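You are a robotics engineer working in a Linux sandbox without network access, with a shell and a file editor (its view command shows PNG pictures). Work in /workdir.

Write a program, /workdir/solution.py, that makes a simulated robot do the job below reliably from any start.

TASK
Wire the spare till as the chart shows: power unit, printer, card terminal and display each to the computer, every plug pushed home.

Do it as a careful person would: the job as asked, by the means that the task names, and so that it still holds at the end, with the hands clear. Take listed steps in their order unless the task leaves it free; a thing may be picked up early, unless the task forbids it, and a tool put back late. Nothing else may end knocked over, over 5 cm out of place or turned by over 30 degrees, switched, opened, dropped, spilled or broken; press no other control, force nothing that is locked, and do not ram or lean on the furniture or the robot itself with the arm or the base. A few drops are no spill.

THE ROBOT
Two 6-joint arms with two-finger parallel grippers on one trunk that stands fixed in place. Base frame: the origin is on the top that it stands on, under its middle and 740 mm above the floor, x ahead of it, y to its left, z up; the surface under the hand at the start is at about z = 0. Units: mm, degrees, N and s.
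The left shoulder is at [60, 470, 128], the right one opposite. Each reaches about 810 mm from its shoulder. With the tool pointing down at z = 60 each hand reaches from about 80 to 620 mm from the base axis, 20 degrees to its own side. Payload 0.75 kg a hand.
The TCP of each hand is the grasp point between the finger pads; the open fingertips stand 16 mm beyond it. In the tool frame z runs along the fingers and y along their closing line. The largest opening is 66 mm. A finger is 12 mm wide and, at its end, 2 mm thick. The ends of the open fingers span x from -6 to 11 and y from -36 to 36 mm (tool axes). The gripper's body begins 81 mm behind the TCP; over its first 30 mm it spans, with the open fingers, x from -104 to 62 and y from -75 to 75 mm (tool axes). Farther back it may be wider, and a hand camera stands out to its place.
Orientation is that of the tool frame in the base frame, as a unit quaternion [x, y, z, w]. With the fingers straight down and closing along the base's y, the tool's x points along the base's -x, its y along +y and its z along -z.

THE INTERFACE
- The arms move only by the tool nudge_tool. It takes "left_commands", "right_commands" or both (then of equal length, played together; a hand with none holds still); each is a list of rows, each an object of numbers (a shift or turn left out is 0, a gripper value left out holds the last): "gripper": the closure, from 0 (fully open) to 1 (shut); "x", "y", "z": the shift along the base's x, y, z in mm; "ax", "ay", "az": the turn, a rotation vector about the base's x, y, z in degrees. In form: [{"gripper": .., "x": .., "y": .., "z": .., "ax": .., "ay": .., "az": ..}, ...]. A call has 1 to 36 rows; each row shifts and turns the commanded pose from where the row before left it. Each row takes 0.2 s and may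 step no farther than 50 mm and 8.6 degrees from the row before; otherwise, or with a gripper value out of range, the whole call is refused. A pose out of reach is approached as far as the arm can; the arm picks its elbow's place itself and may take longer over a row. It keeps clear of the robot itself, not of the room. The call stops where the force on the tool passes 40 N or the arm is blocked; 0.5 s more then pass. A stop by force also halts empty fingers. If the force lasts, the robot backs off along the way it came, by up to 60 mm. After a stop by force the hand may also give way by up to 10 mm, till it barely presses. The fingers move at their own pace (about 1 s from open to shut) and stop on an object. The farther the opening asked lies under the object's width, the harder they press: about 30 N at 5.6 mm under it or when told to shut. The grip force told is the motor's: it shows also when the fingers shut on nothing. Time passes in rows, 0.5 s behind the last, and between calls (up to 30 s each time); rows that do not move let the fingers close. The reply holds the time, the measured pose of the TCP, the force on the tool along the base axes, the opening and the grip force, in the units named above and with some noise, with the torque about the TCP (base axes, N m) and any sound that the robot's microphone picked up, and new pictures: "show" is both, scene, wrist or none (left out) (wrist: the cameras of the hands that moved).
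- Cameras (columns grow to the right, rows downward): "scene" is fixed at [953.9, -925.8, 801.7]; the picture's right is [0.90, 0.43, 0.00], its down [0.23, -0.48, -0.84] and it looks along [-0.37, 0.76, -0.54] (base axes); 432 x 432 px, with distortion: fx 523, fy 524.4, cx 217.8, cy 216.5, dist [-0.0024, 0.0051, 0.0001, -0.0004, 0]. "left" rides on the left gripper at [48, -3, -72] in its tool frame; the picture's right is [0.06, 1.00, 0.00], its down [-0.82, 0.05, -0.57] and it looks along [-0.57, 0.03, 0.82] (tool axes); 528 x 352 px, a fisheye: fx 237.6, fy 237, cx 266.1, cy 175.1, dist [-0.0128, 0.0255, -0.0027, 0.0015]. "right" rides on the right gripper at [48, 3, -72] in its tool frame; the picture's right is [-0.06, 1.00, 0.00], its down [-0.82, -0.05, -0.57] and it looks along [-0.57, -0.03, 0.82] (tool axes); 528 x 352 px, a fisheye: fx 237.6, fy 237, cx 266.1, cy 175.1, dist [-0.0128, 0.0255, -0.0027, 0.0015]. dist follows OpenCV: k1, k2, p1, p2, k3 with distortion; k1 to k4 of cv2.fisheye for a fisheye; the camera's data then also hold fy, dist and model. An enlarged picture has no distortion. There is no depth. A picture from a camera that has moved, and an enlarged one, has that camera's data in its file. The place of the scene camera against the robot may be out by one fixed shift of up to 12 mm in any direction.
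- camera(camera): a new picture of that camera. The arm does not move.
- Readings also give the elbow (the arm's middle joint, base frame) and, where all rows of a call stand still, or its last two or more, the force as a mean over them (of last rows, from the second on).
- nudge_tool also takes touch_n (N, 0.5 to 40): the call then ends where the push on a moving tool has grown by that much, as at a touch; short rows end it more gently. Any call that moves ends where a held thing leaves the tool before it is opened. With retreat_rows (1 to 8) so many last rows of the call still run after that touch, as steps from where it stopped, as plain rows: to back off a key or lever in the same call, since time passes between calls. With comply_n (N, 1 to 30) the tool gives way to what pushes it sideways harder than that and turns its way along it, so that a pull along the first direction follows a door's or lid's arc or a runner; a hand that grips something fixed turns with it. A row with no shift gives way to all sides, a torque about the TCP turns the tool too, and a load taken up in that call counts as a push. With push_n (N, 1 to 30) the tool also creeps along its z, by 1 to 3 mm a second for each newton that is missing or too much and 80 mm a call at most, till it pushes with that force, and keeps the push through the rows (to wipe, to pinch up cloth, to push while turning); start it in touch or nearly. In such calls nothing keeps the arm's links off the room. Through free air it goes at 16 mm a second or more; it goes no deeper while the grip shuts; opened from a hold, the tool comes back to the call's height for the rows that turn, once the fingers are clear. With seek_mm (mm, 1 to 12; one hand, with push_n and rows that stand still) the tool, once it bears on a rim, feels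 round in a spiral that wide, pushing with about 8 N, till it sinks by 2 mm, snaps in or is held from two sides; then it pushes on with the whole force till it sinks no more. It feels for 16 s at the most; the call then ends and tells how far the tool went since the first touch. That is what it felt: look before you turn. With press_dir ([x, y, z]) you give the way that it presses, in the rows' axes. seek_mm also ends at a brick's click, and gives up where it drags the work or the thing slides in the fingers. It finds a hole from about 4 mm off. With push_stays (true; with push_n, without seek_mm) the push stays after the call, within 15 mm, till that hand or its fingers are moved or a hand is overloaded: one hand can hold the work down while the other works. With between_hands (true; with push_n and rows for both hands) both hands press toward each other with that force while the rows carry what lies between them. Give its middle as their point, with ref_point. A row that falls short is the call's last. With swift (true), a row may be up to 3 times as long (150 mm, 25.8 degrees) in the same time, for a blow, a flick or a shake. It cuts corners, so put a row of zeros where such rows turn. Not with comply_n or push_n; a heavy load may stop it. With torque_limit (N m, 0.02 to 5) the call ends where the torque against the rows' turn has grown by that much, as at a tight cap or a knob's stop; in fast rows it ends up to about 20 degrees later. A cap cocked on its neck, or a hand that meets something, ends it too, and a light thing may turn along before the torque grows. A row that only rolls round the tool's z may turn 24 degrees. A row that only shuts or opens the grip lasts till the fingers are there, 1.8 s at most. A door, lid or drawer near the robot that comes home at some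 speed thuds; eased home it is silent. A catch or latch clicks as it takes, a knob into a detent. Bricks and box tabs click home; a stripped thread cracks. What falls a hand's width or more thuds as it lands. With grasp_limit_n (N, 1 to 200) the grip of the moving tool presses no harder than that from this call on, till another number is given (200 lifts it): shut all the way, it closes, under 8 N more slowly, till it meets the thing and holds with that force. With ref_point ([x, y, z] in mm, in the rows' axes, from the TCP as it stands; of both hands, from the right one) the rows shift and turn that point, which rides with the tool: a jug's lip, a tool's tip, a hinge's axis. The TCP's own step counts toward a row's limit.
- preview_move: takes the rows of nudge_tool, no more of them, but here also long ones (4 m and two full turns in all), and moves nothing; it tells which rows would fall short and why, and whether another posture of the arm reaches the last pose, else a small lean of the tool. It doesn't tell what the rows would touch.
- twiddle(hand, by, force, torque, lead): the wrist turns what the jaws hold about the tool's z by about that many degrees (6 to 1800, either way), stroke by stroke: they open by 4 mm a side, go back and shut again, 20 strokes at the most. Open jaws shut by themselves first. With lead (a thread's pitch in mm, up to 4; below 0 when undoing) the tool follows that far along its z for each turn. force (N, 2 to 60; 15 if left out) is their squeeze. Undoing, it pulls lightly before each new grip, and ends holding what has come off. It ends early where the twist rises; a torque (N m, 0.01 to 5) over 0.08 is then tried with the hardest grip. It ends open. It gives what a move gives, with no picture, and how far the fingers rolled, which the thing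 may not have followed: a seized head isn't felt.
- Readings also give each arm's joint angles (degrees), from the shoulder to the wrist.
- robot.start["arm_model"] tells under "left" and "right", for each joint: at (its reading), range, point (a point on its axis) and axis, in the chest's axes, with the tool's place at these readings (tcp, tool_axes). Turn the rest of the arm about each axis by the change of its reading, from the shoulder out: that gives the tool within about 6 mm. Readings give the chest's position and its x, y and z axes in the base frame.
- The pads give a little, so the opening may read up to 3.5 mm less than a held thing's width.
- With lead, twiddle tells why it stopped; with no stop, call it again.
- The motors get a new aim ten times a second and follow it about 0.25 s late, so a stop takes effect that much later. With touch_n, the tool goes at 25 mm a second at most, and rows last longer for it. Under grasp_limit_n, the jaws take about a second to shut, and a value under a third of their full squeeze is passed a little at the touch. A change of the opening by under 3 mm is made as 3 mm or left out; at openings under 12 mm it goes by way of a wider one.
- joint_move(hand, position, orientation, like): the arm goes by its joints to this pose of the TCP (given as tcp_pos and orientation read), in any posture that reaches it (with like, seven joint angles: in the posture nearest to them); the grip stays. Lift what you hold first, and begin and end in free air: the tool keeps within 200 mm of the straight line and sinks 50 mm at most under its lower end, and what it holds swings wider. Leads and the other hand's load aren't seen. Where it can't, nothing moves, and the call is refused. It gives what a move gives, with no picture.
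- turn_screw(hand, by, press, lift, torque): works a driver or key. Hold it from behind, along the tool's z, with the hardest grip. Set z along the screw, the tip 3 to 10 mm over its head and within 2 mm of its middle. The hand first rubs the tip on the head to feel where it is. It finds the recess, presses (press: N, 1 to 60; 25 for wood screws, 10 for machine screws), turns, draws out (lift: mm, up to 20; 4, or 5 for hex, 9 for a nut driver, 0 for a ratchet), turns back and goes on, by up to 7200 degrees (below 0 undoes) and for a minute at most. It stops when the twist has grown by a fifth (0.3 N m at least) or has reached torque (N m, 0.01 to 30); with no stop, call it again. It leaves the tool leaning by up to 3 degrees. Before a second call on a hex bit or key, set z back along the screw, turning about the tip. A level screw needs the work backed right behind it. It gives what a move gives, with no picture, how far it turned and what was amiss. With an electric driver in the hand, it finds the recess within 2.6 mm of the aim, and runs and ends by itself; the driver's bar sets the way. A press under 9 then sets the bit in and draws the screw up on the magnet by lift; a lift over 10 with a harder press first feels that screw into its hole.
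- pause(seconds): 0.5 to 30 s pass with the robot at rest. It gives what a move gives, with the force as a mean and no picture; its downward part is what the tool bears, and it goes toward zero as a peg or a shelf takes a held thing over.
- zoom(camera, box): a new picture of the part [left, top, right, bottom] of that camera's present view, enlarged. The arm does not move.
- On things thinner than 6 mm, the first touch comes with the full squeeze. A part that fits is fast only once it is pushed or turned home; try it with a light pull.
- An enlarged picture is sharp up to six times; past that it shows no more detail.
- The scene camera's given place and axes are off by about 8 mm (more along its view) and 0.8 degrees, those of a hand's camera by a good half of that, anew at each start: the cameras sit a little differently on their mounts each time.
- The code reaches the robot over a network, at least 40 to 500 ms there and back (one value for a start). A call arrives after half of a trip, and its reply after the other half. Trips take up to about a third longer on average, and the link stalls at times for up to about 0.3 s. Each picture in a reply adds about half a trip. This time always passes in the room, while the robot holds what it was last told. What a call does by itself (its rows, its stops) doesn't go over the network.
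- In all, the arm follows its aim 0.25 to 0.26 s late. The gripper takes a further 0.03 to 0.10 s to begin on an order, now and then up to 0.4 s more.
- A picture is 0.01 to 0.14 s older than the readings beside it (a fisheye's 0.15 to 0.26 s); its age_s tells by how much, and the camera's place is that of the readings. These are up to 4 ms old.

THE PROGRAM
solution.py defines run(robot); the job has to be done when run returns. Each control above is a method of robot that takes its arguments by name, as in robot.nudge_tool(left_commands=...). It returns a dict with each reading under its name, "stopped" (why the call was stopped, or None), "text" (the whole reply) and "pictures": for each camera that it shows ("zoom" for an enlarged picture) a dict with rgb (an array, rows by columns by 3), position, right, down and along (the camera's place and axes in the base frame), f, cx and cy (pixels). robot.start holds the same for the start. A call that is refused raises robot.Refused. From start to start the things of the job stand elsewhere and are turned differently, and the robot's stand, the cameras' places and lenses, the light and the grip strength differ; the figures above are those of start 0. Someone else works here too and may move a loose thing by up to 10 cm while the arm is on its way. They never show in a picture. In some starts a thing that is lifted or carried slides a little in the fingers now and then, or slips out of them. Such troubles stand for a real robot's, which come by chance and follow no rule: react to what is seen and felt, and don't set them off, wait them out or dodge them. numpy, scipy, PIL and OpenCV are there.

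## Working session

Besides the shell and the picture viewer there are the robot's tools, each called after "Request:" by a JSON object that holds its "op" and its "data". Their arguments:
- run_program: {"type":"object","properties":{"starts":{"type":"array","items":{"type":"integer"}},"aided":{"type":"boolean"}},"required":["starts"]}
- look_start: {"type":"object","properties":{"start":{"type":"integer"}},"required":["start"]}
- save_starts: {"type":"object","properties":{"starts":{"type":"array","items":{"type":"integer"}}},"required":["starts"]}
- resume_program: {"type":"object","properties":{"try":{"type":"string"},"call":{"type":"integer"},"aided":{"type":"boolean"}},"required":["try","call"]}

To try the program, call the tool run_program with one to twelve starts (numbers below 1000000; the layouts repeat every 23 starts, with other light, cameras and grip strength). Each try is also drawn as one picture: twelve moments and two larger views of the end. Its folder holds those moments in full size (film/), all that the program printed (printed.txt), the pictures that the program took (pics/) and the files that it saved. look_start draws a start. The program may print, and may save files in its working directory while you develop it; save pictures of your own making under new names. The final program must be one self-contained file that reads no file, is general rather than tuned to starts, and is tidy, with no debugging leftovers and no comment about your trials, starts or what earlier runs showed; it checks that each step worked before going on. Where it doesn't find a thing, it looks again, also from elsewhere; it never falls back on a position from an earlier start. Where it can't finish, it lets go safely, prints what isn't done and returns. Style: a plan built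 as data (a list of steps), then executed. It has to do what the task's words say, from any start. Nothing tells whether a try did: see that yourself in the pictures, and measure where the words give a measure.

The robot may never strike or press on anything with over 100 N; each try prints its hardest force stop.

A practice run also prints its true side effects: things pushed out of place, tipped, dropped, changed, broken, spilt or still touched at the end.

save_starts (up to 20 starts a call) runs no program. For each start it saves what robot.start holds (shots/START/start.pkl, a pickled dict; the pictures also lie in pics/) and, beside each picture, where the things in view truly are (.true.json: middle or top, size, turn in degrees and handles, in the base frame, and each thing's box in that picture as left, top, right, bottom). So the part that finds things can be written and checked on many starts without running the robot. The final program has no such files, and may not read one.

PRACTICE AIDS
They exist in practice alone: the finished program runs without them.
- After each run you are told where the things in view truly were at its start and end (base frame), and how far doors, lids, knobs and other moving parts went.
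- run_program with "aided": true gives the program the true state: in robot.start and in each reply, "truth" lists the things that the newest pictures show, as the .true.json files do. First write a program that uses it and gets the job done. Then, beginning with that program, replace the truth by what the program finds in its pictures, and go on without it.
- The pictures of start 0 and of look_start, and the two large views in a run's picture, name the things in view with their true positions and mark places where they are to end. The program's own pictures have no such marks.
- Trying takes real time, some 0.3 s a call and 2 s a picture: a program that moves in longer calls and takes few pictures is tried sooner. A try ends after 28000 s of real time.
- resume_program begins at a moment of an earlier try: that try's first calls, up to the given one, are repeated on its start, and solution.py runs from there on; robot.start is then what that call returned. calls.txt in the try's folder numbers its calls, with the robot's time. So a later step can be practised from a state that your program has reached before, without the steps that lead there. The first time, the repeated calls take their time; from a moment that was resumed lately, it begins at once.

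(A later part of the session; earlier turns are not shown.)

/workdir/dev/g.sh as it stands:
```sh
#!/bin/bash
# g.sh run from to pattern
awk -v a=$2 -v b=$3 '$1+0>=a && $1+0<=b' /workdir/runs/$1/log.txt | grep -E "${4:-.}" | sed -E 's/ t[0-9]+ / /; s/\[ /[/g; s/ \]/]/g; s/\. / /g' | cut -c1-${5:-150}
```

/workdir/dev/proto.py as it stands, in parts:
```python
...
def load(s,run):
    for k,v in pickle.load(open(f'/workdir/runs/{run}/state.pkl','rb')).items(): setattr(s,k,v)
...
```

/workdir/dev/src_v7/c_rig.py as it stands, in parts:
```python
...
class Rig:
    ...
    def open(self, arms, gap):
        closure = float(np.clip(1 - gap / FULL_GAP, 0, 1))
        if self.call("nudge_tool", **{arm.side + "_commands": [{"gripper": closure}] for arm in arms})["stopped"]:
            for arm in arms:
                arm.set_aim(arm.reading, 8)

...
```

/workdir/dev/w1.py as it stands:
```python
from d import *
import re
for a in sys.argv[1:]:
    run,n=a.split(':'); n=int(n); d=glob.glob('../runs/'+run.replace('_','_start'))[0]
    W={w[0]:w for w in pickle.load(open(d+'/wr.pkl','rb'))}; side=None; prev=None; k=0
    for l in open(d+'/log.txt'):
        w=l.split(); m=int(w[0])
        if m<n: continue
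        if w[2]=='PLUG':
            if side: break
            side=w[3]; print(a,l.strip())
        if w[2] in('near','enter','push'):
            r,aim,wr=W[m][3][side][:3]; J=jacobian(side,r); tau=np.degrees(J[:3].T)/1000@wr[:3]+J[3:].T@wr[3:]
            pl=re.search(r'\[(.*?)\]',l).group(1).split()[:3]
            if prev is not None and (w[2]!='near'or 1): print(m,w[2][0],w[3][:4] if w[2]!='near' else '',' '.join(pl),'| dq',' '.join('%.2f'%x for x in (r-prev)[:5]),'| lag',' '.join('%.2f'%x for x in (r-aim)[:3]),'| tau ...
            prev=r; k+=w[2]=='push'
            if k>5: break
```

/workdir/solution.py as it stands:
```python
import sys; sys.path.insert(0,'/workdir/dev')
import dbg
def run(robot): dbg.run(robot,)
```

```bash
cd /workdir/dev; sed -n 1,261p src/c_rig.py
```

```text
# --------------------------------------------------------------------------------------------- arms

FULL_GAP = 66.0
STIFFNESS = np.array([72, 400, 300, 50, 130, 12])  # of the joints, in N m a radian
WAIST_TORQUE = 8.6  # N m
LAG_SPREAD = np.array([.1, .5, .2, .15, .15, .1])
AIM_SCATTER = np.array([.45, .45, .45, .05, .05, .05])  # what a call adds to the aim by chance
FINGER_BOX, WIDE_BOX = [146, 20, 386, 260], [116, 10, 416, 290]


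class Arm:
    """An arm's readings, its aim, and what has been learnt of its errors."""

    def __init__(self, side, start):
        self.side = side
        self.offsets = np.zeros(6)  # true less read joint angles
        self.lag = np.array([[-.2, .5, -.3, -.3, -.3, -.2], [.2, 2.1, .7, .3, .3, .2]])  # after rising, after falling
        self.doubt = np.diag(np.r_[LAG_SPREAD, LAG_SPREAD, np.zeros(6)] ** 2)  # covariance of the lags and the aim
        self.read(start)
        self.set_aim(self.reading, 8)
        self.lens = start["pictures"][side]
        self.gains = white_gains(self.lens["rgb"])
        self.mount = inverse(self.pose) @ camera_pose(self.lens)
        self.rest = np.array([45 * SIDES[side], -12, 95, 0, 95, 0.0])

    def set_aim(self, aim, doubt):
        self.aim = aim
        self.doubt[12:], self.doubt[:, 12:] = 0, 0
        self.doubt[12:, 12:] = np.diag((doubt * AIM_SCATTER) ** 2)

    def read(self, reply):
        told = frame(Rotation.from_quat(reply[self.side + "_orientation"]), reply[self.side + "_tcp_pos"])
        joints = np.delete(reply[self.side + "_joint angles"], 2) * JOINT_SIGNS[self.side]
        J = jacobian(self.side, joints)
        self.reading = joints + np.linalg.solve(J.T @ J + 2 * np.eye(6), J.T @ step_between(tool_at(self.side, joints), told))
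        self.gap, self.squeeze = reply[self.side + "_grip_width"], reply[self.side + "_finger_force"]
        self.force = np.array(reply[self.side + "_ft_force"])

    @property
    def joints(self):
        return self.reading + self.offsets

    @property
    def pose(self):
        return tool_at(self.side, self.joints)

    def joint_room(self, joints):
        """Degrees left to the nearest joint limit, or to a wrist that is too straight."""
        read = joints - self.offsets
        return np.minimum(np.minimum(read - JOINT_LOW, JOINT_HIGH - read).min(-1), joints[..., 4] - 15)

    def reach_room(self, tool):
        return FULL_REACH - length(wrist_of(self.side, tool))

    def course(self, start, end, pace):
        """Joint angles, row by row, that swing the fingers round the shoulder from one posture to another."""
        a, b = tool_at(self.side, [start, end])[:, :3, 3] - shoulder(self.side)
        rows = int(np.ceil(max(length(b - a) / pace, np.abs(end - start).max() / min(7.5, pace), 1)))
        t = np.linspace(0, 1, rows + 1)[1:, None]
        joints = start + t * (end - start)
        a, b = (np.array([length(p[:2]), np.arctan2(p[1], p[0]), p[2]]) for p in (a, b))
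        radius, angle, z = (a + t * (b - a)).T
        tools = tool_at(self.side, joints)
        tools[:, :3, 3] = shoulder(self.side) + np.stack([radius * np.cos(angle), radius * np.sin(angle), z], 1)
        return joints + wrap(joints_for(self.side, tools) - joints)

    def aims_for(self, course):
        """Aims that make up for each joint's lag, and the way each joint moves last."""
        here, way, aims = self.reading, np.zeros(6), []
        for goal in course - self.offsets:
            moving = np.abs(goal - here) > 0.04
            way = np.where(moving, np.sign(goal - here), way)
            here = np.where(moving, goal, here)
            aims.append(goal - (self.lag[0] * (1 + way) + self.lag[1] * (1 - way)) / 2)
        return np.array(aims), way

    def learn(self, way, moved):
        """A Kalman filter for the lags and the aim, fed by the joints that slid to rest."""
        change = np.diag((LAG_SPREAD * min(0.05 + np.abs(moved).max() / 40, 1)) ** 2)
        self.doubt[:12, :12] += np.kron([[1, 0.6], [0.6, 1]], change)
        H = np.c_[np.diag(way > 0), np.diag(way < 0), np.linalg.pinv(jacobian(self.side, self.aim))][way != 0]
        surprise = (self.reading - self.aim)[way != 0] - H[:, :12] @ self.lag.ravel()
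        gain = self.doubt @ H.T @ inverse(H @ self.doubt @ H.T + 0.05 ** 2 * np.eye(len(H)))
        self.doubt -= gain @ H @ self.doubt
        self.lag += (gain[:12] @ surprise).reshape(2, 6)
        self.aim = self.aim + np.linalg.pinv(jacobian(self.side, self.aim)) @ gain[12:] @ surprise

    def box_round(self, point, radius):
        """The part of the hand camera's fisheye picture that shows a ball."""
        local = apply(inverse(self.pose @ self.mount), point)
        off_axis = np.arctan2(length(local[:2]), local[2])
        middle = unit(local[:2]) * off_axis * self.lens["f"] + [self.lens["cx"], self.lens["cy"]]
        half = int(np.clip(self.lens["f"] * np.arctan2(radius, length(local)), 45, 140))
        u, v = np.clip(middle, half, np.array(np.shape(self.lens["rgb"])[1::-1]) - half).astype(int).tolist()
        return [u - half, v - half, u + half, v + half]


class Rig:
    """Moves the arms and takes the pictures."""

    def __init__(self, robot):
        self.robot = robot
        self.arms = [Arm(side, robot.start) for side in SIDES]
        self.scene = robot.start["pictures"]["scene"]
        self.scene_pose, self.scene_gains = camera_pose(self.scene), white_gains(self.scene["rgb"])
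        self.sounds = ""

    def call(self, control, **arguments):
        reply = getattr(self.robot, control)(**arguments)
        for arm in self.arms:
            arm.read(reply)
        self.sounds += str(reply.get("heard", ""))
        return reply

    def heard(self, sound):
        return sound in self.sounds

    def fix_aim(self, arm):
        """Rows only shift the aim, and it strays, so it is set outright now and then, to where the arm rests."""
        aim = arm.reading - arm.lag.mean(0)
        tool = tool_at(arm.side, aim)
        try:
            reply = self.call("joint_move", hand=arm.side, position=tool[:3, 3].tolist(),
                              orientation=Rotation.from_matrix(tool[:3, :3]).as_quat().tolist(),
                              like=np.insert(aim * JOINT_SIGNS[arm.side], 2, 0).tolist())
        except self.robot.Refused:
            return
        arm.set_aim(*((arm.reading, 8) if reply["stopped"] else (aim, 1)))

    def play(self, aims, still=1):
        """Plays equally many joint aims for each arm as rows. Tells why it stopped, if it did."""
        rows = {arm: [] for arm in aims}
        for goals in zip(*aims.values()):
            goals = np.clip(goals, JOINT_LOW + 0.3, JOINT_HIGH - 0.3)
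            steps = np.array([step_between(*tool_at(arm.side, [arm.aim, goal])) for arm, goal in zip(aims, goals)])
            turned = np.abs(goals - [arm.aim for arm in aims]).max()
            parts = int(max(length(steps[:, :3]).max() / 45, length(steps[:, 3:]).max() / 8.2, turned / 3 - 4)) + 1
            for arm, goal in zip(aims, goals):
                tools = tool_at(arm.side, np.linspace(arm.aim, goal, parts + 1))
                rows[arm] += [dict(zip(("x", "y", "z", "ax", "ay", "az"), step_between(A, B).tolist()))
                              for A, B in zip(tools, tools[1:])]
                arm.aim = goal
        rows = {arm.side + "_commands": its + [{"x": 0}] * still for arm, its in rows.items()}
        for first in range(0, max(map(len, rows.values())), 36):
            stopped = self.call("nudge_tool", **{name: its[first:first + 36] for name, its in rows.items()})["stopped"]
            for arm in aims:
                arm.doubt[12:, 12:] += np.diag(AIM_SCATTER ** 2)
            if stopped:
                for arm in aims:
                    arm.set_aim(arm.reading, 8)
                return stopped
        return None

    def follow(self, courses, still=1):
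        """Moves arms along courses of true joint angles through free air, and learns their lag."""
        before = {arm: arm.reading for arm in courses}
        planned = {arm: arm.aims_for(np.asarray(course)) for arm, course in courses.items()}
        stopped = self.play({arm: aims for arm, (aims, _) in planned.items()}, still)
        if stopped:
            raise Trouble(stopped)
        for arm, (_, way) in planned.items():
            if np.abs(arm.reading - arm.aim).max() > 12:
                raise Trouble("the arm is kept off its course")
            moved = arm.reading - before[arm]
            telling = (np.abs(moved) > 0.06) & ((way == 0) | (len(courses[arm]) == 1))
            arm.learn(np.where(telling, np.sign(moved), way), moved)

    def glide(self, arm, tools, pace=10, still=1):
        """Moves through free air to a pose, or through several."""
        stops = [arm.joints, *joints_for(arm.side, tools).reshape(-1, 6)]
        self.follow({arm: np.concatenate([arm.course(a, b, pace) for a, b in zip(stops, stops[1:])])}, still)

    def settle(self, arm, tool, point, tolerance):
        """Brings a frame on the tool within a tolerance along and about its axes, sparing the sticky shoulder."""
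        self.glide(arm, tool, 5)
        goal = tool @ point
        weigh = np.kron(np.eye(2), goal[:3, :3].T) / np.array(tolerance)[:, None]
        for _ in range(4):
            miss = weigh @ step_between(arm.pose @ point, goal)
            if np.abs(miss).max() < 1:
                return
            J = weigh @ jacobian(arm.side, arm.joints, point)
            for reluctance in (1e6, 1.0):
                step = np.linalg.solve(J.T @ J + np.diag([0.1, reluctance, 0.1, 0.1, 0.1, 0.1]), J.T @ miss)
                if np.abs(miss - J @ step).max() < 0.8:
                    break
            self.follow({arm: [arm.joints + step]})

    def press(self, arm, tool, point, force, rows=2):
        """Aims at a pose, and so far beyond that the soft joints exert a force at a frame on the tool.

        The arm counts as blocked when its waist lags too far, so the other joints take over from there.
        """
        joints = joints_for(arm.side, tool)
        levers = np.degrees(jacobian(arm.side, joints, point)[:3].T) / 1000
        torque = levers[0] @ force + STIFFNESS[0] * np.radians(joints[0] - arm.joints[0])
        excess = torque - np.clip(torque, -WAIST_TORQUE, WAIST_TORQUE)
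        if excess:
            sideways = (tool @ point)[:3, Y]
            force = force - sideways * np.clip(excess / (levers[0] @ sideways), -12, 12)
        aim = arm.aims_for(joints[None])[0][0] + np.degrees(levers @ force / STIFFNESS)
        stopped = self.play({arm: np.linspace(arm.aim, aim, rows + 1)[1:]}, 0)
        if stopped:
            self.fix_aim(arm)
        return stopped

    def sink(self, arm, bottom, floor):
        """Lets a tool that is on its way down go on to a height, or until it rests lightly on the floor.

        Sticky joints hold a stretched arm back even in the air, so only a greater lag tells of a touch.
        """
        give = np.interp(stretch(arm.side, arm.pose), (300, 600), (4, 12))
        down = joints_for(arm.side, shift(z=-1) @ arm.pose) - joints_for(arm.side, arm.pose)
        aimed = height = arm.pose[2, 3]
        while height > bottom + 1.5:
            step = min(give / 2, height - bottom)
            self.play({arm: [arm.aim + step * down]})
            aimed, height = aimed - step, arm.pose[2, 3]
            if height - aimed > give + max(height - floor, 0):
                self.play({arm: [arm.aim - (height - aimed - give / 2) * down]}, 0)
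                return

    def open(self, arms, gap):
        closure = float(np.clip(1 - gap / FULL_GAP, 0, 1))
        if self.call("nudge_tool", **{arm.side + "_commands": [{"gripper": closure}] for arm in arms})["stopped"]:
            for arm in arms:
                arm.set_aim(arm.reading, 8)

    def hand_view(self, arm, box):
        view = View(self.robot.zoom(camera=arm.side, box=box)["pictures"]["zoom"], arm.gains, arm.pose @ arm.mount)
        rings = apply(arm.pose, finger_rings(arm.gap))
        view.hidden = view.cover([np.r_[a, b] for finger in rings for a, b in zip(finger, finger[1:])], 2)
        return view

    def in_scene(self, points):
        local = apply(inverse(self.scene_pose), points)
        return (np.abs(local[..., :2]) * self.scene["f"] < local[..., 2:] * (len(self.scene["rgb"]) / 2 - 6)).all(-1)

    def scene_view(self, zone):
        """The scene camera's view of a convex zone, put together from enlarged pictures."""
        rows, columns = np.shape(self.scene["rgb"])[:2]
        whole = View({"rgb": np.zeros((4 * rows, 4 * columns, 3)), **{k: 4 * self.scene[k] for k in ("f", "cx", "cy")}},
                     1, self.scene_pose)
        wanted = whole.cover([zone])[::4, ::4]
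        whole.hidden[:] = 1
        for i, j in product(range(4), repeat=2):
            box = [j * columns // 4, i * rows // 4, (j + 1) * columns // 4, (i + 1) * rows // 4]
            if wanted[box[1]:box[3], box[0]:box[2]].mean() < 0.01:
                continue
            tile = View(self.robot.zoom(camera="scene", box=box)["pictures"]["zoom"], self.scene_gains, whole.pose)
            ratio = tile.focal / whole.focal
            corners = (np.array([[0, 0], tile.img.shape[1::-1]]) - tile.centre) / ratio + whole.centre
            (left, top), (right, bottom) = np.clip(corners + [[0], [1.5]], 0, [4 * columns, 4 * rows]).astype(int)
            uv = np.stack(np.meshgrid(range(left, right), range(top, bottom)), -1)
            whole.img[top:bottom, left:right] = cv2.remap(
                tile.img, ((uv - whole.centre) * ratio + tile.centre).astype(np.float32), None, cv2.INTER_LINEAR,
                borderMode=cv2.BORDER_REPLICATE)
            whole.hidden[top:bottom, left:right] = 0
        return whole
```

```bash
cd /workdir/dev; ./g.sh 049_start222 866 1200 'hold|near|enter|push|withdraw|socketfit|!' 150 | head -150
```

```text
866 hold [-9.1 0.1 1.4 11.7 -3.7 0.3] gap 20.50 ([441 200 35 -180 93.] [481 -24 39 -152 91.])
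871 hold [-9.2 0.2 1.4 11.6 -3.5 0.5] gap 20.20 ([441 200 35 -180 92.] [474 -22 37 -180 90.])
872 socketfit ([425.3 -22.6 35 0 1.6 -179.7] 0.88)
874 hold [-9.2 0.2 1.7 11.9 -3.6 0.5] gap 20.20 ([441 200 35 -180 92.] [465 -22 35 -180 89.])
875 socketfit ([424.9 -22.4 34.5 0 1.8 -179.7] 0.99)
877 hold [-9.2 0.2 1.9 12.2 -3.9 0.7] gap 20.20 ([441 200 35 -180 92.] [459 -22 37 -180 88.])
878 socketfit ([425 -22.6 34.3 0.1 1.8 -179.7] 0.95)
879 near [-6.9 0.1 -0.5]
880 near [-2.5 0 0.9]
881 near [-2 -0.6 0.5]
882 enter 0 [0.7 0.4 0.1]
883 enter 3 [1.4 0.3 0.2]
884 enter 6 [1.7 0.1 0.3]
885 enter 9 [1.8 0.1 0.3]
887 withdraw True [-15.6 13.6 2.5]
890 hold [-9 0.2 2.2 12 -2.6 0.3] gap 19.80 ([441 200 35 179 92.] [468 -26 36 -180 88.])
892 hold [-9 0.2 2.6 12.7 -0.9 -0.2] gap 19.80 ([441 200 35 179 92.] [471 -23 37 -180 88.])
893 socketfit ([424.5 -22.3 34.2 0.1 2.3 -179.5] 0.98)
895 hold [-9 0.2 2.5 12.4 -1.2 -0.1] gap 19.80 ([441 200 35 179 92.] [466 -21 32 -180 87.])
896 socketfit ([424.8 -22.5 34.3 0.2 2.3 -179.5] 0.89)
898 hold [-9 0.2 2.5 12.1 -1.5 0.] gap 19.80 ([441 200 35 179 92.] [459 -22 36 -180 87.])
899 socketfit ([424.4 -22.6 33.7 0.2 2.3 -179.5] 0.91)
900 near [-6.3 -0.5 -0.4]
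901 near [-3.5 -1.1 0.6]
902 near [-1.4 2 0.3]
903 near [-9.4 2 -0.4]
904 near [-7.8 -0.4 4.7]
905 near [-3.2 -0.9 0.2]
906 near [-0.9 0.2 0.1]
907 enter 0 [-0.1 0.7 0.5]
908 enter 3 [0.3 0.6 0.6]
909 enter 6 [1.5 0.2 0.7]
910 enter 9 [1.9 0.1 0.7]
912 withdraw True [-15.2 9.8 1.2]
915 hold [-8.9 0.1 2.4 13 -0.3 -0.6] gap 19.80 ([441 199 35 179 92.] [469 -22 36 -180 88.])
917 hold [-8.9 0.1 2.5 13.1 -0.2 -0.6] gap 19.80 ([441 199 35 179 92.] [472 -23 36 -180 87.])
918 socketfit ([424.6 -22.7 33.8 0.3 2.3 -179.4] 0.88)
920 hold [-8.9 0.1 2.5 13 -0.3 -0.5] gap 19.80 ([441 199 36 179 92.] [465 -21 35 -180 87.])
921 socketfit ([424.4 -22.6 33.8 0.3 2.3 -179.4] 0.96)
923 hold [-8.9 0.1 2.6 13.3 -0.4 -0.5] gap 19.80 ([441 199 36 179 91.] [458 -22 36 -180 87.])
924 socketfit ([424.4 -22.3 33.5 0.3 2.3 -179.5] 0.96)
925 near [-6.4 0.7 1.2]
926 near [-2.3 -0.7 0.4]
927 near [-1.4 -1.1 1.2]
928 near [-8.5 0.6 1.5]
929 near [-7 1.1 1.4]
930 near [-3.1 -0 0.9]
931 enter 0 [0 0.7 0.9]
932 enter 3 [1.2 0.7 0.8]
933 enter 6 [1.7 0.5 0.7]
934 enter 9 [2 0.5 1.]
936 withdraw True [-15.8 9.5 -0.4]
939 hold [-8.8 0.1 2.7 15 0.1 -0.3] gap 19.80 ([441 199 36 179 91.] [468 -22 33 -180 88.])
941 hold [-8.9 0.1 2.5 14.1 0 -0.3] gap 19.80 ([441 199 36 179 91.] [471 -21 36 -180 86.])
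942 socketfit ([424.5 -22.6 33.8 0.4 2.3 -179.4] 0.94)
944 hold [-8.9 0.1 2.4 13.9 0.1 -0.4] gap 19.80 ([441 199 36 179 91.] [465 -22 36 -180 86.])
945 socketfit ([424.4 -22.6 33.5 0.4 2.3 -179.4] 0.85)
947 hold [-8.9 0.1 2.6 14.2 0.3 -0.4] gap 19.80 ([441 199 36 179 91.] [460 -22 35 -180 87.])
948 socketfit ([424.7 -22.6 33.6 0.5 2.2 -179.4] 0.89)
949 near [-5.6 -0.2 -0.8]
950 near [-3.8 0.4 -0.5]
951 enter 0 [-0.3 1.3 -0.]
952 enter 3 [-0 1.2 0.2]
953 enter 6 [1.3 0.4 0.8]
954 enter 9 [1.3 0.4 0.9]
955 withdraw True [-2.5 -0.2 1.2]
958 hold [-8.8 0.1 2.6 14.8 0.4 -0.5] gap 19.80 ([441 199 36 179 91.] [468 -21 34 -180 88.])
960 hold [-8.8 0.1 2.7 14.7 0.3 -0.5] gap 19.80 ([441 199 36 179 91.] [471 -23 34 -180 87.])
961 socketfit ([424.4 -22.6 33.8 0.4 2.3 -179.3] 0.98)
963 hold [-8.8 0.1 2.6 14.9 0.2 -0.5] gap 19.80 ([441 199 36 179 91.] [467 -22 37 -179 87.])
964 socketfit ([424.3 -22.7 33.6 0.5 2.3 -179.3] 0.93)
966 hold [-8.8 0.1 2.7 14.9 0.1 -0.4] gap 19.80 ([441 199 36 179 91.] [458 -21 35 -179 87.])
967 socketfit ([424.3 -22.8 33.5 0.5 2.3 -179.3] 0.88)
968 near [-5.9 0.3 -0.5]
969 near [-3 0.6 0.4]
970 enter 0 [-0.9 3 0.8]
971 enter 3 [-0.9 3 0.8]
972 enter 6 [-1 4 1.]
973 enter 9 [-0.9 4.1 1.]
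973 withdraw True [-0.9 4.1 1.]
976 hold [-8.8 0.1 2.7 14.8 0.6 -0.5] gap 19.80 ([441 199 36 179 91.] [470 -21 39 -179 87.])
978 hold [-8.8 0.1 2.6 14.5 0.4 -0.4] gap 19.80 ([441 199 36 179 91.] [471 -22 35 -179 87.])
979 socketfit ([424.6 -22.7 33.9 0.5 2.3 -179.2] 0.88)
981 hold [-8.8 0.1 2.5 14.3 0.4 -0.4] gap 19.80 ([441 199 36 179 91.] [465 -22 35 -179 87.])
982 socketfit ([424 -22.6 33.6 0.5 2.3 -179.2] 0.94)
984 hold [-8.8 0.1 2.8 14.9 0.3 -0.4] gap 19.80 ([441 199 36 179 91.] [458 -22 35 -179 87.])
985 socketfit ([424.5 -22.7 33.5 0.6 2.2 -179.3] 0.86)
986 near [-5.8 -1.2 -0.6]
987 near [-3.4 -0.8 0.2]
988 enter 0 [-0.6 -0.1 0.6]
989 enter 3 [0.1 -0.1 0.6]
990 enter 6 [0.6 0 0.7]
991 enter 9 [0.6 -0.1 0.7]
991 withdraw True [0.6 -0.1 0.7]
994 hold [-8.7 0.1 2.4 17.5 0.5 -0.3] gap 19.80 ([441 199 36 179 91.] [470 -22 37 -180 90.])
995 hold [-8.8 0.1 2.2 16.8 -0.6 0.1] gap 19.80 ([441 199 36 179 91.] [470 -22 37 -180 90.])
1026 hold [-10.1 0.1 0.3 11.9 -1 -1.9] gap 20.20 ([441 199 36 179 91.] [488 -34 51 -158 90.])
1031 hold [-10.1 0.1 0.3 11.2 -0.6 -1.8] gap 20.20 ([441 199 36 179 91.] [472 -23 34 179 91.])
1032 socketfit ([426.5 -23.7 36.2 -0.2 1.6 -179.6] 0.94)
1034 hold [-10.1 0.1 0.5 11.8 -0.8 -1.6] gap 20.20 ([441 199 36 179 91.] [465 -23 34 -180 89.])
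1035 socketfit ([426.6 -23.7 36.1 -0.1 1.9 -179.7] 0.96)
1037 hold [-10.1 0.1 0.6 11.8 -0.7 -1.6] gap 20.20 ([441 199 36 179 91.] [460 -21 35 -180 89.])
1038 socketfit ([426.4 -23.4 35.6 -0.1 1.9 -179.6] 0.94)
1039 near [-6.7 0.2 -0.]
1040 near [-3.9 0.5 1.1]
1041 near [-1 0.5 0.1]
1042 enter 0 [0.2 1 -0.4]
1043 enter 3 [0.4 1.1 -0.4]
1044 enter 6 [0.5 1.1 -0.4]
1045 enter 9 [0.5 1.1 -0.3]
1045 withdraw True [0.5 1.1 -0.3]
1048 hold [-9.9 0.1 0.5 11.9 0.2 -1.4] gap 19.80 ([441 199 36 179 91.] [469 -20 37 -179 89.])
1050 hold [-9.9 0.1 0.3 11.3 0.4 -1.5] gap 19.80 ([441 199 36 179 91.] [472 -22 37 -180 89.])
1051 socketfit ([426.1 -23.8 35.4 -0 2.4 -179.5] 0.93)
1053 hold [-9.9 0.1 0.6 12.1 0.3 -1.4] gap 19.80 ([441 199 36 179 91.] [465 -22 35 -180 88.])
1054 socketfit ([425.8 -23.6 35 -0 2.4 -179.5] 0.90)
1056 hold [-10 0.1 0.7 12.1 0.1 -1.3] gap 19.80 ([441 199 36 179 91.] [460 -21 36 -180 88.])
1057 socketfit ([425.6 -23.6 34.7 -0 2.4 -179.5] 0.94)
1058 near [-5.7 1.3 0.3]
1059 near [-3 1.2 -0.2]
1060 near [-0.9 0 -0.5]
1061 enter 0 [-0.1 0.5 0.7]
1062 enter 3 [0.2 0.7 0.7]
1063 enter 6 [1.5 0.1 0.7]
1064 enter 9 [2.6 0 0.6]
1065 push 9 [2.6 0.1 0.7 -0.8 -2.2 -0.8] [-3.6 -16.6 -2.2] steady
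1066 ! stopped in row 5 (right hand): the force on the tool passed its limit at 40 N (the readings are from after the stop); the commanded pose is now
1070 withdraw True [-18.9 11.8 0.6]
1073 hold [-9.9 0.1 0.3 13.7 0.5 -1.] gap 19.80 ([441 199 36 178 91.] [468 -22 35 -179 90.])
1075 hold [-9.9 0.1 0.4 13.9 0.5 -0.9] gap 19.80 ([441 199 36 178 91.] [472 -22 35 -180 89.])
1076 socketfit ([425.8 -23.5 35.1 0 2.5 -179.4] 0.87)
1078 hold [-9.9 0.1 0.5 14 0.4 -0.9] gap 19.80 ([441 199 36 178 91.] [465 -22 35 -180 89.])
1079 socketfit ([425.9 -23.5 35.1 0.1 2.5 -179.4] 0.94)
1081 hold [-9.9 0.1 0.8 14.5 0.2 -0.7] gap 19.80 ([441 199 36 178 91.] [459 -22 35 -179 88.])
1082 socketfit ([426.1 -23.4 34.9 0.1 2.5 -179.4] 0.95)
1083 near [-4.4 -1.5 1.1]
1084 near [-2.5 1 1.6]
1085 near [-2.6 0 1.]
1086 enter 0 [-0 1.1 0.4]
1087 enter 3 [-0 1.1 0.4]
1088 enter 6 [1.1 0.8 0.4]
1089 enter 9 [1.4 0.5 0.6]
1090 withdraw True [-2 -0.6 -0.7]
1093 hold [-9.8 0.1 0.7 14.2 0.6 -1.] gap 19.80 ([441 199 36 178 91.] [469 -21 33 -180 88.])
1095 hold [-9.8 0.1 0.7 14.1 0.8 -1.1] gap 19.80 ([441 199 36 178 91.] [471 -22 35 -180 88.])
1096 socketfit ([425.7 -23.7 35.2 0.1 2.5 -179.3] 0.85)
1098 hold [-9.8 0.1 0.8 14.4 0.8 -1.] gap 19.80 ([441 199 36 178 91.] [465 -22 35 -180 88.])
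1099 socketfit ([425.9 -23.7 34.9 0.2 2.5 -179.3] 0.91)
1101 hold [-9.8 0.1 0.9 14.5 0.5 -0.9] gap 19.80 ([441 199 36 178 91.] [459 -22 36 -180 88.])
1102 socketfit ([425.8 -23.8 34.8 0.2 2.5 -179.3] 0.91)
```

```bash
cd /workdir/dev; ./g.sh 049_start222 1178 1270 'hold|near|enter|push|withdraw|socketfit|!' 150 | head -60; python w1.py 049_222:866 | head -40; grep -n "TIP\b\|^BODY\|^TIP" src/a_base.py src/b_vision.py | head
```

```text
1182 hold [-10.4 0.1 4.6 12.4 -0.3 -0.2] gap 19.80 ([441 199 36 178 91.] [483 -36 46 -157 91.])
1187 hold [-10.4 0.1 4.8 12.9 -0.3 -0.1] gap 19.80 ([441 199 36 178 91.] [473 -23 36 -180 91.])
1188 socketfit ([427.8 -23.9 36.8 -0.1 1.3 -179.5] 0.93)
1190 hold [-10.4 0.1 4.7 12.4 -0.2 -0.1] gap 19.80 ([441 199 36 178 91.] [464 -23 30 -180 90.])
1191 socketfit ([426.9 -23.7 36.6 -0.1 1.5 -179.4] 0.88)
1193 hold [-10.4 0.1 4.7 12.5 -0.2 -0.1] gap 19.80 ([441 199 36 178 91.] [461 -21 37 -180 90.])
1194 socketfit ([426.9 -23.8 36.2 -0.1 1.7 -179.4] 1.00)
1195 near [-6 0.4 -0.3]
1196 near [-2.4 -0.5 -0.3]
1197 enter 0 [0.3 1.2 0.3]
1198 enter 3 [0.4 1.3 0.4]
1199 enter 6 [0.3 1.2 0.4]
1200 enter 9 [0.5 1 0.8]
1200 withdraw True [0.5 1 0.8]
1203 hold [-10.2 0.1 5.1 10.6 0.1 -0.5] gap 19.80 ([441 199 36 178 91.] [470 -23 39 -180 86.])
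1205 hold [-10.2 0.1 5.3 11.1 0.6 -0.5] gap 19.80 ([441 199 36 178 91.] [472 -23 36 -180 88.])
1206 socketfit ([426.4 -23.8 35.5 0.1 2.3 -179.3] 0.96)
1208 hold [-10.3 0.1 5.1 10.3 0.4 -0.5] gap 19.80 ([441 199 36 178 91.] [465 -22 34 -180 88.])
1209 socketfit ([426.2 -23.6 35.6 0.1 2.4 -179.3] 0.87)
1211 hold [-10.3 0.1 5.1 10.2 0 -0.4] gap 19.80 ([441 199 36 178 91.] [459 -22 36 -180 88.])
1212 socketfit ([426 -23.6 35.1 0.1 2.4 -179.3] 0.95)
1213 near [-6.2 -0.3 0.9]
1214 near [-3.9 0.2 -0.2]
1215 enter 0 [-0.5 0.7 0.8]
1216 enter 3 [-0.4 0.8 0.9]
1217 enter 6 [-0.4 0.8 0.9]
1218 enter 9 [3.2 0.3 1.]
1219 push 9 [3.2 0.3 1 -0.4 -2.4 -0.7] [12.8 3.5 2.5] steady
1220 ! snap
1220 push 16 [7.9 -0.2 1.1 -0.4 -2.7 -0.9] [19.2 2.5 2.3] snap steady
049_222:866 866 t1269 PLUG right (green computer)
880 n  -2.5 0. 0.9 | dq 0.35 -0.93 1.51 -0.08 -0.58 | lag 0.13 1.97 0.30 | tau 0.2 -0.8 -3.4
881 n  -2. -0.6 0.5 | dq -0.00 -0.01 0.11 0.19 -0.11 | lag -0.02 2.29 -0.29 | tau 0.2 -0.5 -3.0
882 e 0 0.7 0.4 0.1 | dq 0.20 -0.97 1.94 -0.25 -1.17 | lag -0.15 2.02 0.27 | tau -0.2 -0.8 -3.8
883 e 3 1.4 0.3 0.2 | dq 0.07 -0.22 0.39 -0.04 -0.29 | lag -1.23 1.98 0.15 | tau -0.7 -0.2 -3.1
884 e 6 1.7 0.1 0.3 | dq 0.01 -0.25 0.47 0.00 -0.41 | lag -2.38 1.91 0.13 | tau -2.9 0.0 -4.0
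885 e 9 1.8 0.1 0.3 | dq 0.01 -0.15 0.31 -0.01 -0.32 | lag -3.53 1.93 -0.05 | tau -4.2 0.1 -5.7
900 n  -6.3 -0.5 -0.4 | dq 0.28 3.90 -7.37 -2.00 5.62 | lag -0.06 2.38 0.10 | tau 0.5 -1.1 -3.6
901 n  -3.5 -1.1 0.6 | dq 0.43 -0.39 0.58 -0.57 -0.02 | lag 0.14 2.59 -0.45 | tau 0.4 -0.5 -3.2
902 n  -1.4 2. 0.3 | dq 0.00 -0.87 1.71 -0.12 -0.57 | lag 0.08 2.10 0.49 | tau 0.5 -0.7 -3.3
903 n  -9.4 2. -0.4 | dq -0.70 1.13 -2.04 0.31 0.36 | lag 0.10 0.08 1.75 | tau -0.4 1.1 2.7
904 n  -7.8 -0.4 4.7 | dq 0.27 0.02 -1.01 0.09 0.99 | lag -0.06 1.53 -0.49 | tau -0.2 0.9 1.5
905 n  -3.2 -0.9 0.2 | dq 0.39 -0.46 1.77 -0.13 -1.11 | lag 0.08 2.49 -0.18 | tau 0.5 -1.0 -3.5
906 n  -0.9 0.2 0.1 | dq -0.04 -0.76 1.45 0.42 -0.77 | lag -0.11 2.12 0.49 | tau 0.4 0.0 -2.7
907 e 0 -0.1 0.7 0.5 | dq 0.06 -0.30 0.51 -0.11 -0.18 | lag -0.37 2.53 -0.43 | tau 0.4 -0.4 -3.4
908 e 3 0.3 0.6 0.6 | dq 0.13 -0.47 0.89 -0.37 -0.71 | lag -1.39 2.25 -0.05 | tau -0.9 -1.0 -4.6
909 e 6 1.5 0.2 0.7 | dq 0.10 -0.13 0.24 0.01 -0.07 | lag -2.45 2.30 -0.32 | tau -3.5 0.0 -3.5
910 e 9 1.9 0.1 0.7 | dq 0.01 -0.19 0.37 0.08 -0.31 | lag -3.60 2.28 -0.45 | tau -5.0 0.3 -3.7
925 n  -6.4 0.7 1.2 | dq -0.19 2.79 -5.31 -1.02 3.47 | lag -0.11 2.29 0.18 | tau 1.0 -1.4 -3.8
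926 n  -2.3 -0.7 0.4 | dq 0.41 -0.49 1.11 -0.09 -0.58 | lag 0.07 2.40 0.12 | tau 0.8 -0.5 -2.8
927 n  -1.4 -1.1 1.2 | dq 0.11 -0.15 0.15 -0.10 0.02 | lag 0.03 2.65 -0.48 | tau 0.0 -1.0 -3.5
928 n  -8.5 0.6 1.5 | dq -0.54 1.12 -2.23 -0.20 1.12 | lag 0.26 0.38 0.84 | tau -0.2 1.6 3.4
929 n  -7. 1.1 1.4 | dq -0.03 -0.43 0.83 0.33 -0.44 | lag -0.16 2.38 -0.00 | tau 0.3 -0.4 -2.9
930 n  -3.1 -0. 0.9 | dq 0.36 -0.46 0.98 -0.01 -0.45 | lag -0.04 2.51 -0.18 | tau 0.0 -0.4 -3.1
931 e 0 0. 0.7 0.9 | dq 0.23 -1.04 2.02 -0.28 -1.02 | lag -0.28 2.64 -0.38 | tau 0.3 -0.2 -3.5
932 e 3 1.2 0.7 0.8 | dq 0.04 -0.61 1.18 0.10 -0.93 | lag -1.40 2.22 0.28 | tau -1.4 -0.1 -3.9
933 e 6 1.7 0.5 0.7 | dq 0.01 -0.17 0.34 0.09 -0.27 | lag -2.55 2.23 0.10 | tau -3.5 1.0 -2.3
934 e 9 2. 0.5 1. | dq 0.02 -0.17 0.28 -0.01 -0.19 | lag -3.69 2.24 -0.13 | tau -4.3 2.2 -2.1
949 n  -5.6 -0.2 -0.8 | dq -0.15 2.03 -3.42 -1.11 1.58 | lag -0.00 2.22 0.34 | tau 0.6 -0.7 -3.2
950 n  -3.8 0.4 -0.5 | dq 0.09 -0.48 0.87 0.01 -0.33 | lag -0.15 2.30 0.09 | tau 0.7 -0.7 -3.2
951 e 0 -0.3 1.3 -0. | dq 0.24 -1.09 2.02 -0.19 -0.99 | lag -0.40 2.29 -0.05 | tau 0.1 -0.5 -3.2
952 e 3 -0. 1.2 0.2 | dq 0.03 -0.15 0.26 -0.01 -0.22 | lag -1.52 2.32 -0.29 | tau -2.2 1.2 -1.6
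953 e 6 1.3 0.4 0.8 | dq 0.13 -0.26 0.39 0.01 -0.21 | lag -2.54 2.23 -0.41 | tau -2.5 -0.2 -4.1
954 e 9 1.3 0.4 0.9 | dq -0.01 -0.21 0.40 0.02 -0.40 | lag -3.71 2.19 -0.50 | tau -4.5 -0.3 -5.5
968 n  -5.9 0.3 -0.5 | dq -0.20 1.52 -2.52 -0.83 1.08 | lag 0.03 2.21 0.48 | tau 0.8 -0.3 -2.9
969 n  -3. 0.6 0.4 | dq 0.20 -0.60 0.98 -0.02 -0.29 | lag -0.01 2.15 0.35 | tau 0.8 -0.5 -3.3
970 e 0 -0.9 3. 0.8 | dq 0.11 -0.70 1.27 -0.29 -0.27 | lag -0.39 2.49 -0.46 | tau 0.0 -0.5 -3.3
971 e 3 -0.9 3. 0.8 | dq -0.04 -0.38 0.73 0.04 -0.66 | lag -1.59 2.28 -0.23 | tau -1.6 0.3 -3.0
972 e 6 -1. 4. 1. | dq -0.05 -0.02 0.02 -0.04 0.19 | lag -2.79 2.42 -0.70 | tau -3.5 1.8 -0.5
973 e 9 -0.9 4.1 1. | dq -0.01 -0.30 0.56 0.00 -0.51 | lag -3.95 2.30 -0.63 | tau -5.0 0.3 -4.3
src/a_base.py:23:BODY = {colour: np.array([15, 10.5 if colour == "green" else 8, 6.0]) for colour in COLOURS}
src/a_base.py:24:TIP = {"red": (9.6, 2.72, 2.72), "blue": (9, 6, 2.25), "yellow": (13, 5.87, 4), "green": (9, 7, 2.25)}
src/b_vision.py:170:    half, (reach, w, h) = BODY[colour], TIP[colour]
```

```bash
cd /workdir/dev; grep -n "def best_entry" -A32 src/*.py; cat w1.py | head -50
```

```text
src/e_grips.py:51:def best_entry(bench, arm, socket, hold):
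src/e_grips.py-52-    """How a held plug is best tilted about its tip to go in, what that costs, and the wrist's roll there."""
src/e_grips.py-53-    pitch, roll = options(range(-6, 7), range(-20, 21, 5) if socket.colour == "red" else [0])
src/e_grips.py-54-    tilts = turn(Y, pitch - SAG) @ turn(X, roll)
src/e_grips.py-55-    outside, home = (bench.socket_pose(socket) @ shift(depth) @ tilts @ inverse(tip_of(socket.colour)) @ hold
src/e_grips.py-56-                     for depth in (-1, TIP[socket.colour][0]))
src/e_grips.py-57-    joints = joints_for(arm.side, home)
src/e_grips.py-58-    room = arm_clearance(bench.obstacles(), arm.side, joints, 2 * BODY[socket.colour][1])
src/e_grips.py-59-    cost = (shortfall(room, 6) + shortfall(arm.reach_room(outside), 8) + shortfall(arm.joint_room(joints) - 1, 6)
src/e_grips.py-60-            + (pitch / 3) ** 2 + np.abs(roll) / 50)
src/e_grips.py-61-    return cost.min(), tilts[cost.argmin()], joints[cost.argmin(), 5]
src/e_grips.py-62-
src/e_grips.py-63-
src/e_grips.py-64-def entry_choices(bench, socket):
src/e_grips.py-65-    """For each arm and each lean of its grip: the cost of serving a socket, that arm and lean, and the wrist's roll."""
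src/e_grips.py-66-    for arm, lean in product(bench.rig.arms, range(-20, 15, 2)):
src/e_grips.py-67-        cost, _, roll = best_entry(bench, arm, socket, hold_of(socket.colour, Grip(REAR, 0, lean, 0, 0)))
src/e_grips.py-68-        yield cost + abs(lean) / 100, arm, lean, roll
src/e_grips.py-69-
src/e_grips.py-70-
src/e_grips.py-71-def sprung(plugs, mates, side):
src/e_grips.py-72-    """Plugs that lie free, turned as far as their springy cord turns them against the table's friction."""
src/e_grips.py-73-    chord = (plugs - mates)[..., :2, 3]
src/e_grips.py-74-    splay = 1.35 * np.degrees(np.arcsin(np.clip((length(chord) - LEAD_WIDTH) / 400, 0, 1)))
src/e_grips.py-75-    off = wrap(bearing(chord) + side * (splay - 90) - yaw_of(plugs))
src/e_grips.py-76-    return plugs @ turn(Z, off - np.clip(off, -25, 25))
src/e_grips.py-77-
src/e_grips.py-78-
src/e_grips.py-79-def nearness(tree, points, reach):
src/e_grips.py-80-    """From 1 on one of the tree's points to 0 that far from all of them."""
src/e_grips.py-81-    return np.maximum(1 - tree.query(points[..., :2], distance_upper_bound=np.max(reach))[0] / reach, 0) ** 2
src/e_grips.py-82-
src/e_grips.py-83-
from d import *
import re
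for a in sys.argv[1:]:
    run,n=a.split(':'); n=int(n); d=glob.glob('../runs/'+run.replace('_','_start'))[0]
    W={w[0]:w for w in pickle.load(open(d+'/wr.pkl','rb'))}; side=None; prev=None; k=0
    for l in open(d+'/log.txt'):
        w=l.split(); m=int(w[0])
        if m<n: continue
        if w[2]=='PLUG':
            if side: break
            side=w[3]; print(a,l.strip())
        if w[2] in('near','enter','push'):
            r,aim,wr=W[m][3][side][:3]; J=jacobian(side,r); tau=np.degrees(J[:3].T)/1000@wr[:3]+J[3:].T@wr[3:]
            pl=re.search(r'\[(.*?)\]',l).group(1).split()[:3]
            if prev is not None and (w[2]!='near'or 1): print(m,w[2][0],w[3][:4] if w[2]!='near' else '',' '.join(pl),'| dq',' '.join('%.2f'%x for x in (r-prev)[:5]),'| lag',' '.join('%.2f'%x for x in (r-aim)[:3]),'| tau',' '.join('%.1f'%x for x in tau[:3]))
            prev=r; k+=w[2]=='push'
            if k>5: break
```

```bash
cd /workdir/dev; cat mk.sh; cat dbg.py 2>/dev/null | head -80; ls; python - <<'E'
import json,glob
f=sorted(glob.glob('../shots/*/pics/*left*.true.json'))[0]
t=json.load(open(f)); print(str(t)[:1500])
E
```

```text
#!/bin/bash
# usage: mk.sh 'steps=4' | mk.sh "resume=('020_start0',123),only=True"
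cd /workdir/dev; cat src/*.py > main.py; python -c "import main" || exit 1
cat > /workdir/solution.py <<F
import sys; sys.path.insert(0,'/workdir/dev')
import dbg
def run(robot): dbg.run(robot,$1)
F
"""dev wrapper: logging, checkpoints"""
import sys,os,pickle,zlib,time,traceback,glob,json,numpy as np,cv2
import main as M
np.set_printoptions(precision=1,suppress=True,linewidth=200)
class Proxy:
    def __init__(s,robot,n=0): s._r=robot; s.start=robot.start; s.Refused=robot.Refused; s.n=n; s.last=robot.start; s.truth=None
    def __getattr__(s,name):
        f=getattr(s._r,name)
        def g(**k):
            try: r=f(**k)
            except s.Refused as e: log('REFUSED',name,str(e)[:200]); raise
            s.n+=1
            if s.n>1800: raise SystemError('cap')
            if 'clock' in r: s.last=r
            if r.get('truth') and r.get('pictures'): s.truth=r['truth']
            if r.get('stopped') or r.get('heard'): log('  !',r.get('stopped') or '',r.get('heard',''))
            return r
        return g
P=None; F=None; OUT=None; LAG=[]; STEP=0
def fmt(a):
    if isinstance(a,np.ndarray) and a.shape==(4,4): return str(np.r_[a[:3,3],M.Rotation.from_matrix(a[:3,:3]).as_euler('xyz',degrees=True)])
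    if isinstance(a,M.Arm): return a.side
    if isinstance(a,(float,np.floating)): return '%.2f'%a
    if isinstance(a,(list,tuple)): return '('+' '.join(map(fmt,a))+')'
    return str(a)
def log(*a):
    OUT.write('%d t%.0f '%(P.n,P.last.get('clock',0))+' '.join(' '.join(map(fmt,a)).split())+'\n'); OUT.flush()
M.DBG=log; M.print=lambda *a:log('PRINT',*a)
def hook(obj,name,before=None,after=None):
    f=getattr(obj,name)
    def g(*a,**k):
        if before: before(*a,**k)
        r=f(*a,**k)
        if after: after(r,*a,**k)
        return r
    g.__name__=name; setattr(obj,name,g)
def saveview(v,name):
    cv2.imwrite(f'w{P.n:04d}_{name}.jpg',np.clip(v.img,0,255).astype(np.uint8)[...,::-1],[cv2.IMWRITE_JPEG_QUALITY,94,cv2.IMWRITE_JPEG_SAMPLING_FACTOR,cv2.IMWRITE_JPEG_SAMPLING_FACTOR_444])
    VIEWS[P.n]=dict(name=name,focal=v.focal,centre=v.centre,pose=v.pose,jpg=open(f'w{P.n:04d}_{name}.jpg','rb').read(),hidden=cv2.imencode('.png',v.hidden)[1]); os.remove(f'w{P.n:04d}_{name}.jpg')
VIEWS={}; CK={}
def checkpoint(what,*args):
    if "haul" in vars(F): return
    r=F.rig.robot; F.rig.robot=None
    CK[P.n]=zlib.compress(pickle.dumps((F,STEP,what,args)),1); F.rig.robot=r; log('CK',what)
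def blank(p): return {**p,'rgb':np.zeros_like(p['rgb'])}
def truth(c):
    return [np.r_[t['centre'],M.wrap(t['yaw']+90),t.get('tilt',0)] for t in (P.truth or []) if t['name']==c+' plug']
def holdfmt(h):
    p=M.apply(h,M.PAD[:3,3]); return np.r_[p,np.degrees(np.arctan2(-h[0,2],-h[2,2])),np.degrees(h[1,2]),np.degrees(h[1,0])]
def note(kind):
    def after(r,view,*a,**k):
        if P.n in VIEWS: VIEWS[P.n].setdefault('fits',[]).append((kind,a,r))
    return after
hook(M.Rig,'hand_view',after=lambda v,rig,arm,box:(saveview(v,arm.side),VIEWS[P.n].update(tool=arm.pose,gap=arm.gap)))
hook(M.Rig,'scene_view',after=lambda v,*a:saveview(v,'scene'))
hook(M.Rig,'follow',before=lambda rig,c,*a:LAG.append({arm.side:[arm.reading] for arm in c}),after=lambda r,rig,c,*a:[LAG[-1][arm.side].extend([arm.reading,arm.aim,np.array(c[arm])[-2:]-arm.offsets,arm.lag.copy(),P.n]) for arm in c])
WR=[]
hook(M.Rig,'call',after=lambda r,rig,c,**k:WR.append((P.n,c,r['stopped'],{a.side:(a.reading,a.aim.copy(),np.r_[a.force,r[a.side+'_ft_torque']],a.side+'_commands' in k or k.get('hand')==a.side,k.get('like')) for a in rig.arms})))
hook(M,'refine_plug',after=note('plug')); hook(M,'fit_socket',after=note('socket'))
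exec(open('/workdir/dev/hooks.py').read())
def run(robot,resume=None,steps=None,only=False,exp=None):
    global P,F,OUT,STEP
    OUT=open('log.txt','w'); P=Proxy(robot); t0=time.time(); c0=time.process_time(); first=0
    try:
        if resume:
            d,n=resume; F,STEP,what,args=pickle.loads(zlib.decompress(pickle.load(open(glob.glob(f'/workdir/runs/{d}/ck.pkl')[0],'rb'))[n])); P.n=n; F.rig.robot=P; first=STEP
            globals()['ARGS']=args; vars(F).setdefault('doubtful',set())
            if what!='step' and not exp:
                try: getattr(F,what)(*args); first+=1
                except M.Trouble as t: log('PRINT trouble',t); F.let_go()
        else:
            F=M.Fitter(P); F.rig.scene=blank(F.rig.scene)
            for arm in F.rig.arms: arm.lens=blank(arm.lens)
        for STEP in range(first,0 if only else steps or 22):
            plan=M.SURVEY+M.wiring_plan(F.snags,STEP>3 and F.bench.cramped)
            if STEP>=len(plan): break
            log('== STEP',STEP,plan[STEP][0]); checkpoint('step')
            if not F.attempt(*plan[STEP]): log('PRINT Not done')
        if exp: exec(open('/workdir/dev/'+exp).read(),{**vars(M),'F':F,'log':log,'truth':truth,'P':P})
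        if not only: F.park(*F.rig.arms); F.bench.table_view()
__pycache__
cal.pkl
cal.py
cal2.py
cs.py
d.py
dbg.py
dims.py
e.py
e1.py
e2.py
ed.py
final.sh
fing.py
fr.npy
fr.py
fr2.py
fr3.py
g.sh
geo.py
h.py
ho.py
holds.pkl
hooks.py
in2.py
in3.py
in4.py
in5.py
in6.py
ins.py
j.py
kin.py
lay.py
lay2.py
main.py
mk.sh
old.py
p1.py
p2.py
pd.py
pics.py
pk.py
plan.py
plan.txt
pp.py
proto.py
pz.py
raw.py
s.py
sb.py
sc0.pkl
sc0.py
sc1.py
sc2.py
sp.pkl
sp.py
sp2.py
src
src_v1
src_v2
src_v3
src_v4
src_v5
src_v6
src_v7
t1.py
t2.py
t3.py
t4.py
tmp.py
tops.py
u.py
vis.py
w1.py
w2.py
wb.py
x1.py
x2.py
x3.py
x4.py
xi.py
z.py
{'time_s': 0.0, 'things': [{'name': 'red lead', 'centre': [473.0, 280.0, 3.0], 'corners': [[503.0, 175.0, 6.0], [482.0, 370.0, 2.0], [454.0, 369.0, 2.0], [455.0, 172.0, 6.0]], 'top_z': 6.0, 'box': [269, 110, 403, 153]}, {'name': 'red plug', 'centre': [504.0, 152.0, 6.0], 'size': [16.0, 12.0, 50.0], 'yaw': -177.0, 'tilt': 90, 'foot_top_z': [0.0, 12.0], 'box': [236, 142, 270, 155]}, {'name': 'red plug', 'centre': [456.0, 149.0, 6.0], 'size': [16.0, 12.0, 50.0], 'yaw': -177.0, 'tilt': 90, 'foot_top_z': [0.0, 12.0], 'box': [231, 111, 269, 124]}, {'name': 'blue lead', 'centre': [555.0, 243.0, 3.0], 'corners': [[607.0, 146.0, 6.0], [545.0, 335.0, 2.0], [514.0, 327.0, 2.0], [561.0, 133.0, 6.0]], 'top_z': 6.0, 'box': [242, 154, 356, 204]}, {'name': 'blue plug', 'centre': [614.0, 124.0, 6.0], 'size': [16.0, 12.0, 49.0], 'yaw': -164.0, 'tilt': 90, 'foot_top_z': [0.0, 12.0], 'box': [223, 199, 251, 212]}, {'name': 'blue plug', 'centre': [567.0, 111.0, 6.0], 'size': [16.0, 12.0, 49.0], 'yaw': -164.0, 'tilt': 90, 'foot_top_z': [0.0, 12.0], 'box': [212, 176, 242, 190]}, {'name': 'yellow lead', 'centre': [526.0, -241.0, 3.0], 'corners': [[550.0, -331.0, 2.0], [535.0, -132.0, 6.0],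 [487.0, -138.0, 6.0], [519.0, -331.0, 2.0]], 'top_z': 6.0}, {'name': 'yellow plug', 'centre': [531.0, -108.0, 6.0], 'size': [16.0, 12.0, 53.0], 'yaw': 8.0, 'tilt': 90, 'foot_top_z': [0.0, 12.0]}, {'name': 'yellow plug', 'centre': [484.0, -114.0, 6.0], 'size': [16.0, 12.0, 53.0], 'yaw': 8.0, 'tilt': 90, 'foot_top_z'
```

```bash
cd /workdir/dev; grep -l "push_n" *.py src_v*/* ; cat x4.py; grep -n "push_n" -B3 -A8 xi.py | head -80; grep -l push_n ../runs/*/calls.txt | head -30
```

```text
import dbg
arm,socket,hold=dbg.ARGS; rig=F.rig; bench=F.bench
I=Insertion(bench,arm,socket,hold); F.travel(arm, shift(z=15) @ I.tool(-24), 16, CARRY_Z)
def tr(tag):
    rig.hand_view(arm,arm.box_round(apply(I.pose,[-8,0,10]),36)); log('X',tag,untwist(inverse(I.pose)@arm.pose@I.tip),min(truth(I.colour),key=lambda t:abs(t[1]-I.pose[1,3])))
for p in range(6):
    rig.sounds=''; log('X sight',I.sight(),I.stretched); log('X entered',p,I.enter((0,0)))
    I.push_steadily(); rig.fix_aim(arm); tr('pushed')
    for k,f in enumerate((8,14,19,24)):
        if I.place[0]<3: break
        rig.press(arm,I.tool(TIP[I.colour][0]-5-2*k),I.tip,-f*I.pose[:3,X],4); log('X pull',f,I.place,(I.drag-arm.force)@I.pose[:3,:3])
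    rig.glide(arm,I.tool(-20),4); rig.fix_aim(arm); I.hold=see_hold(rig,arm,I.colour,I.hold,LOOSE_HOLD)
```

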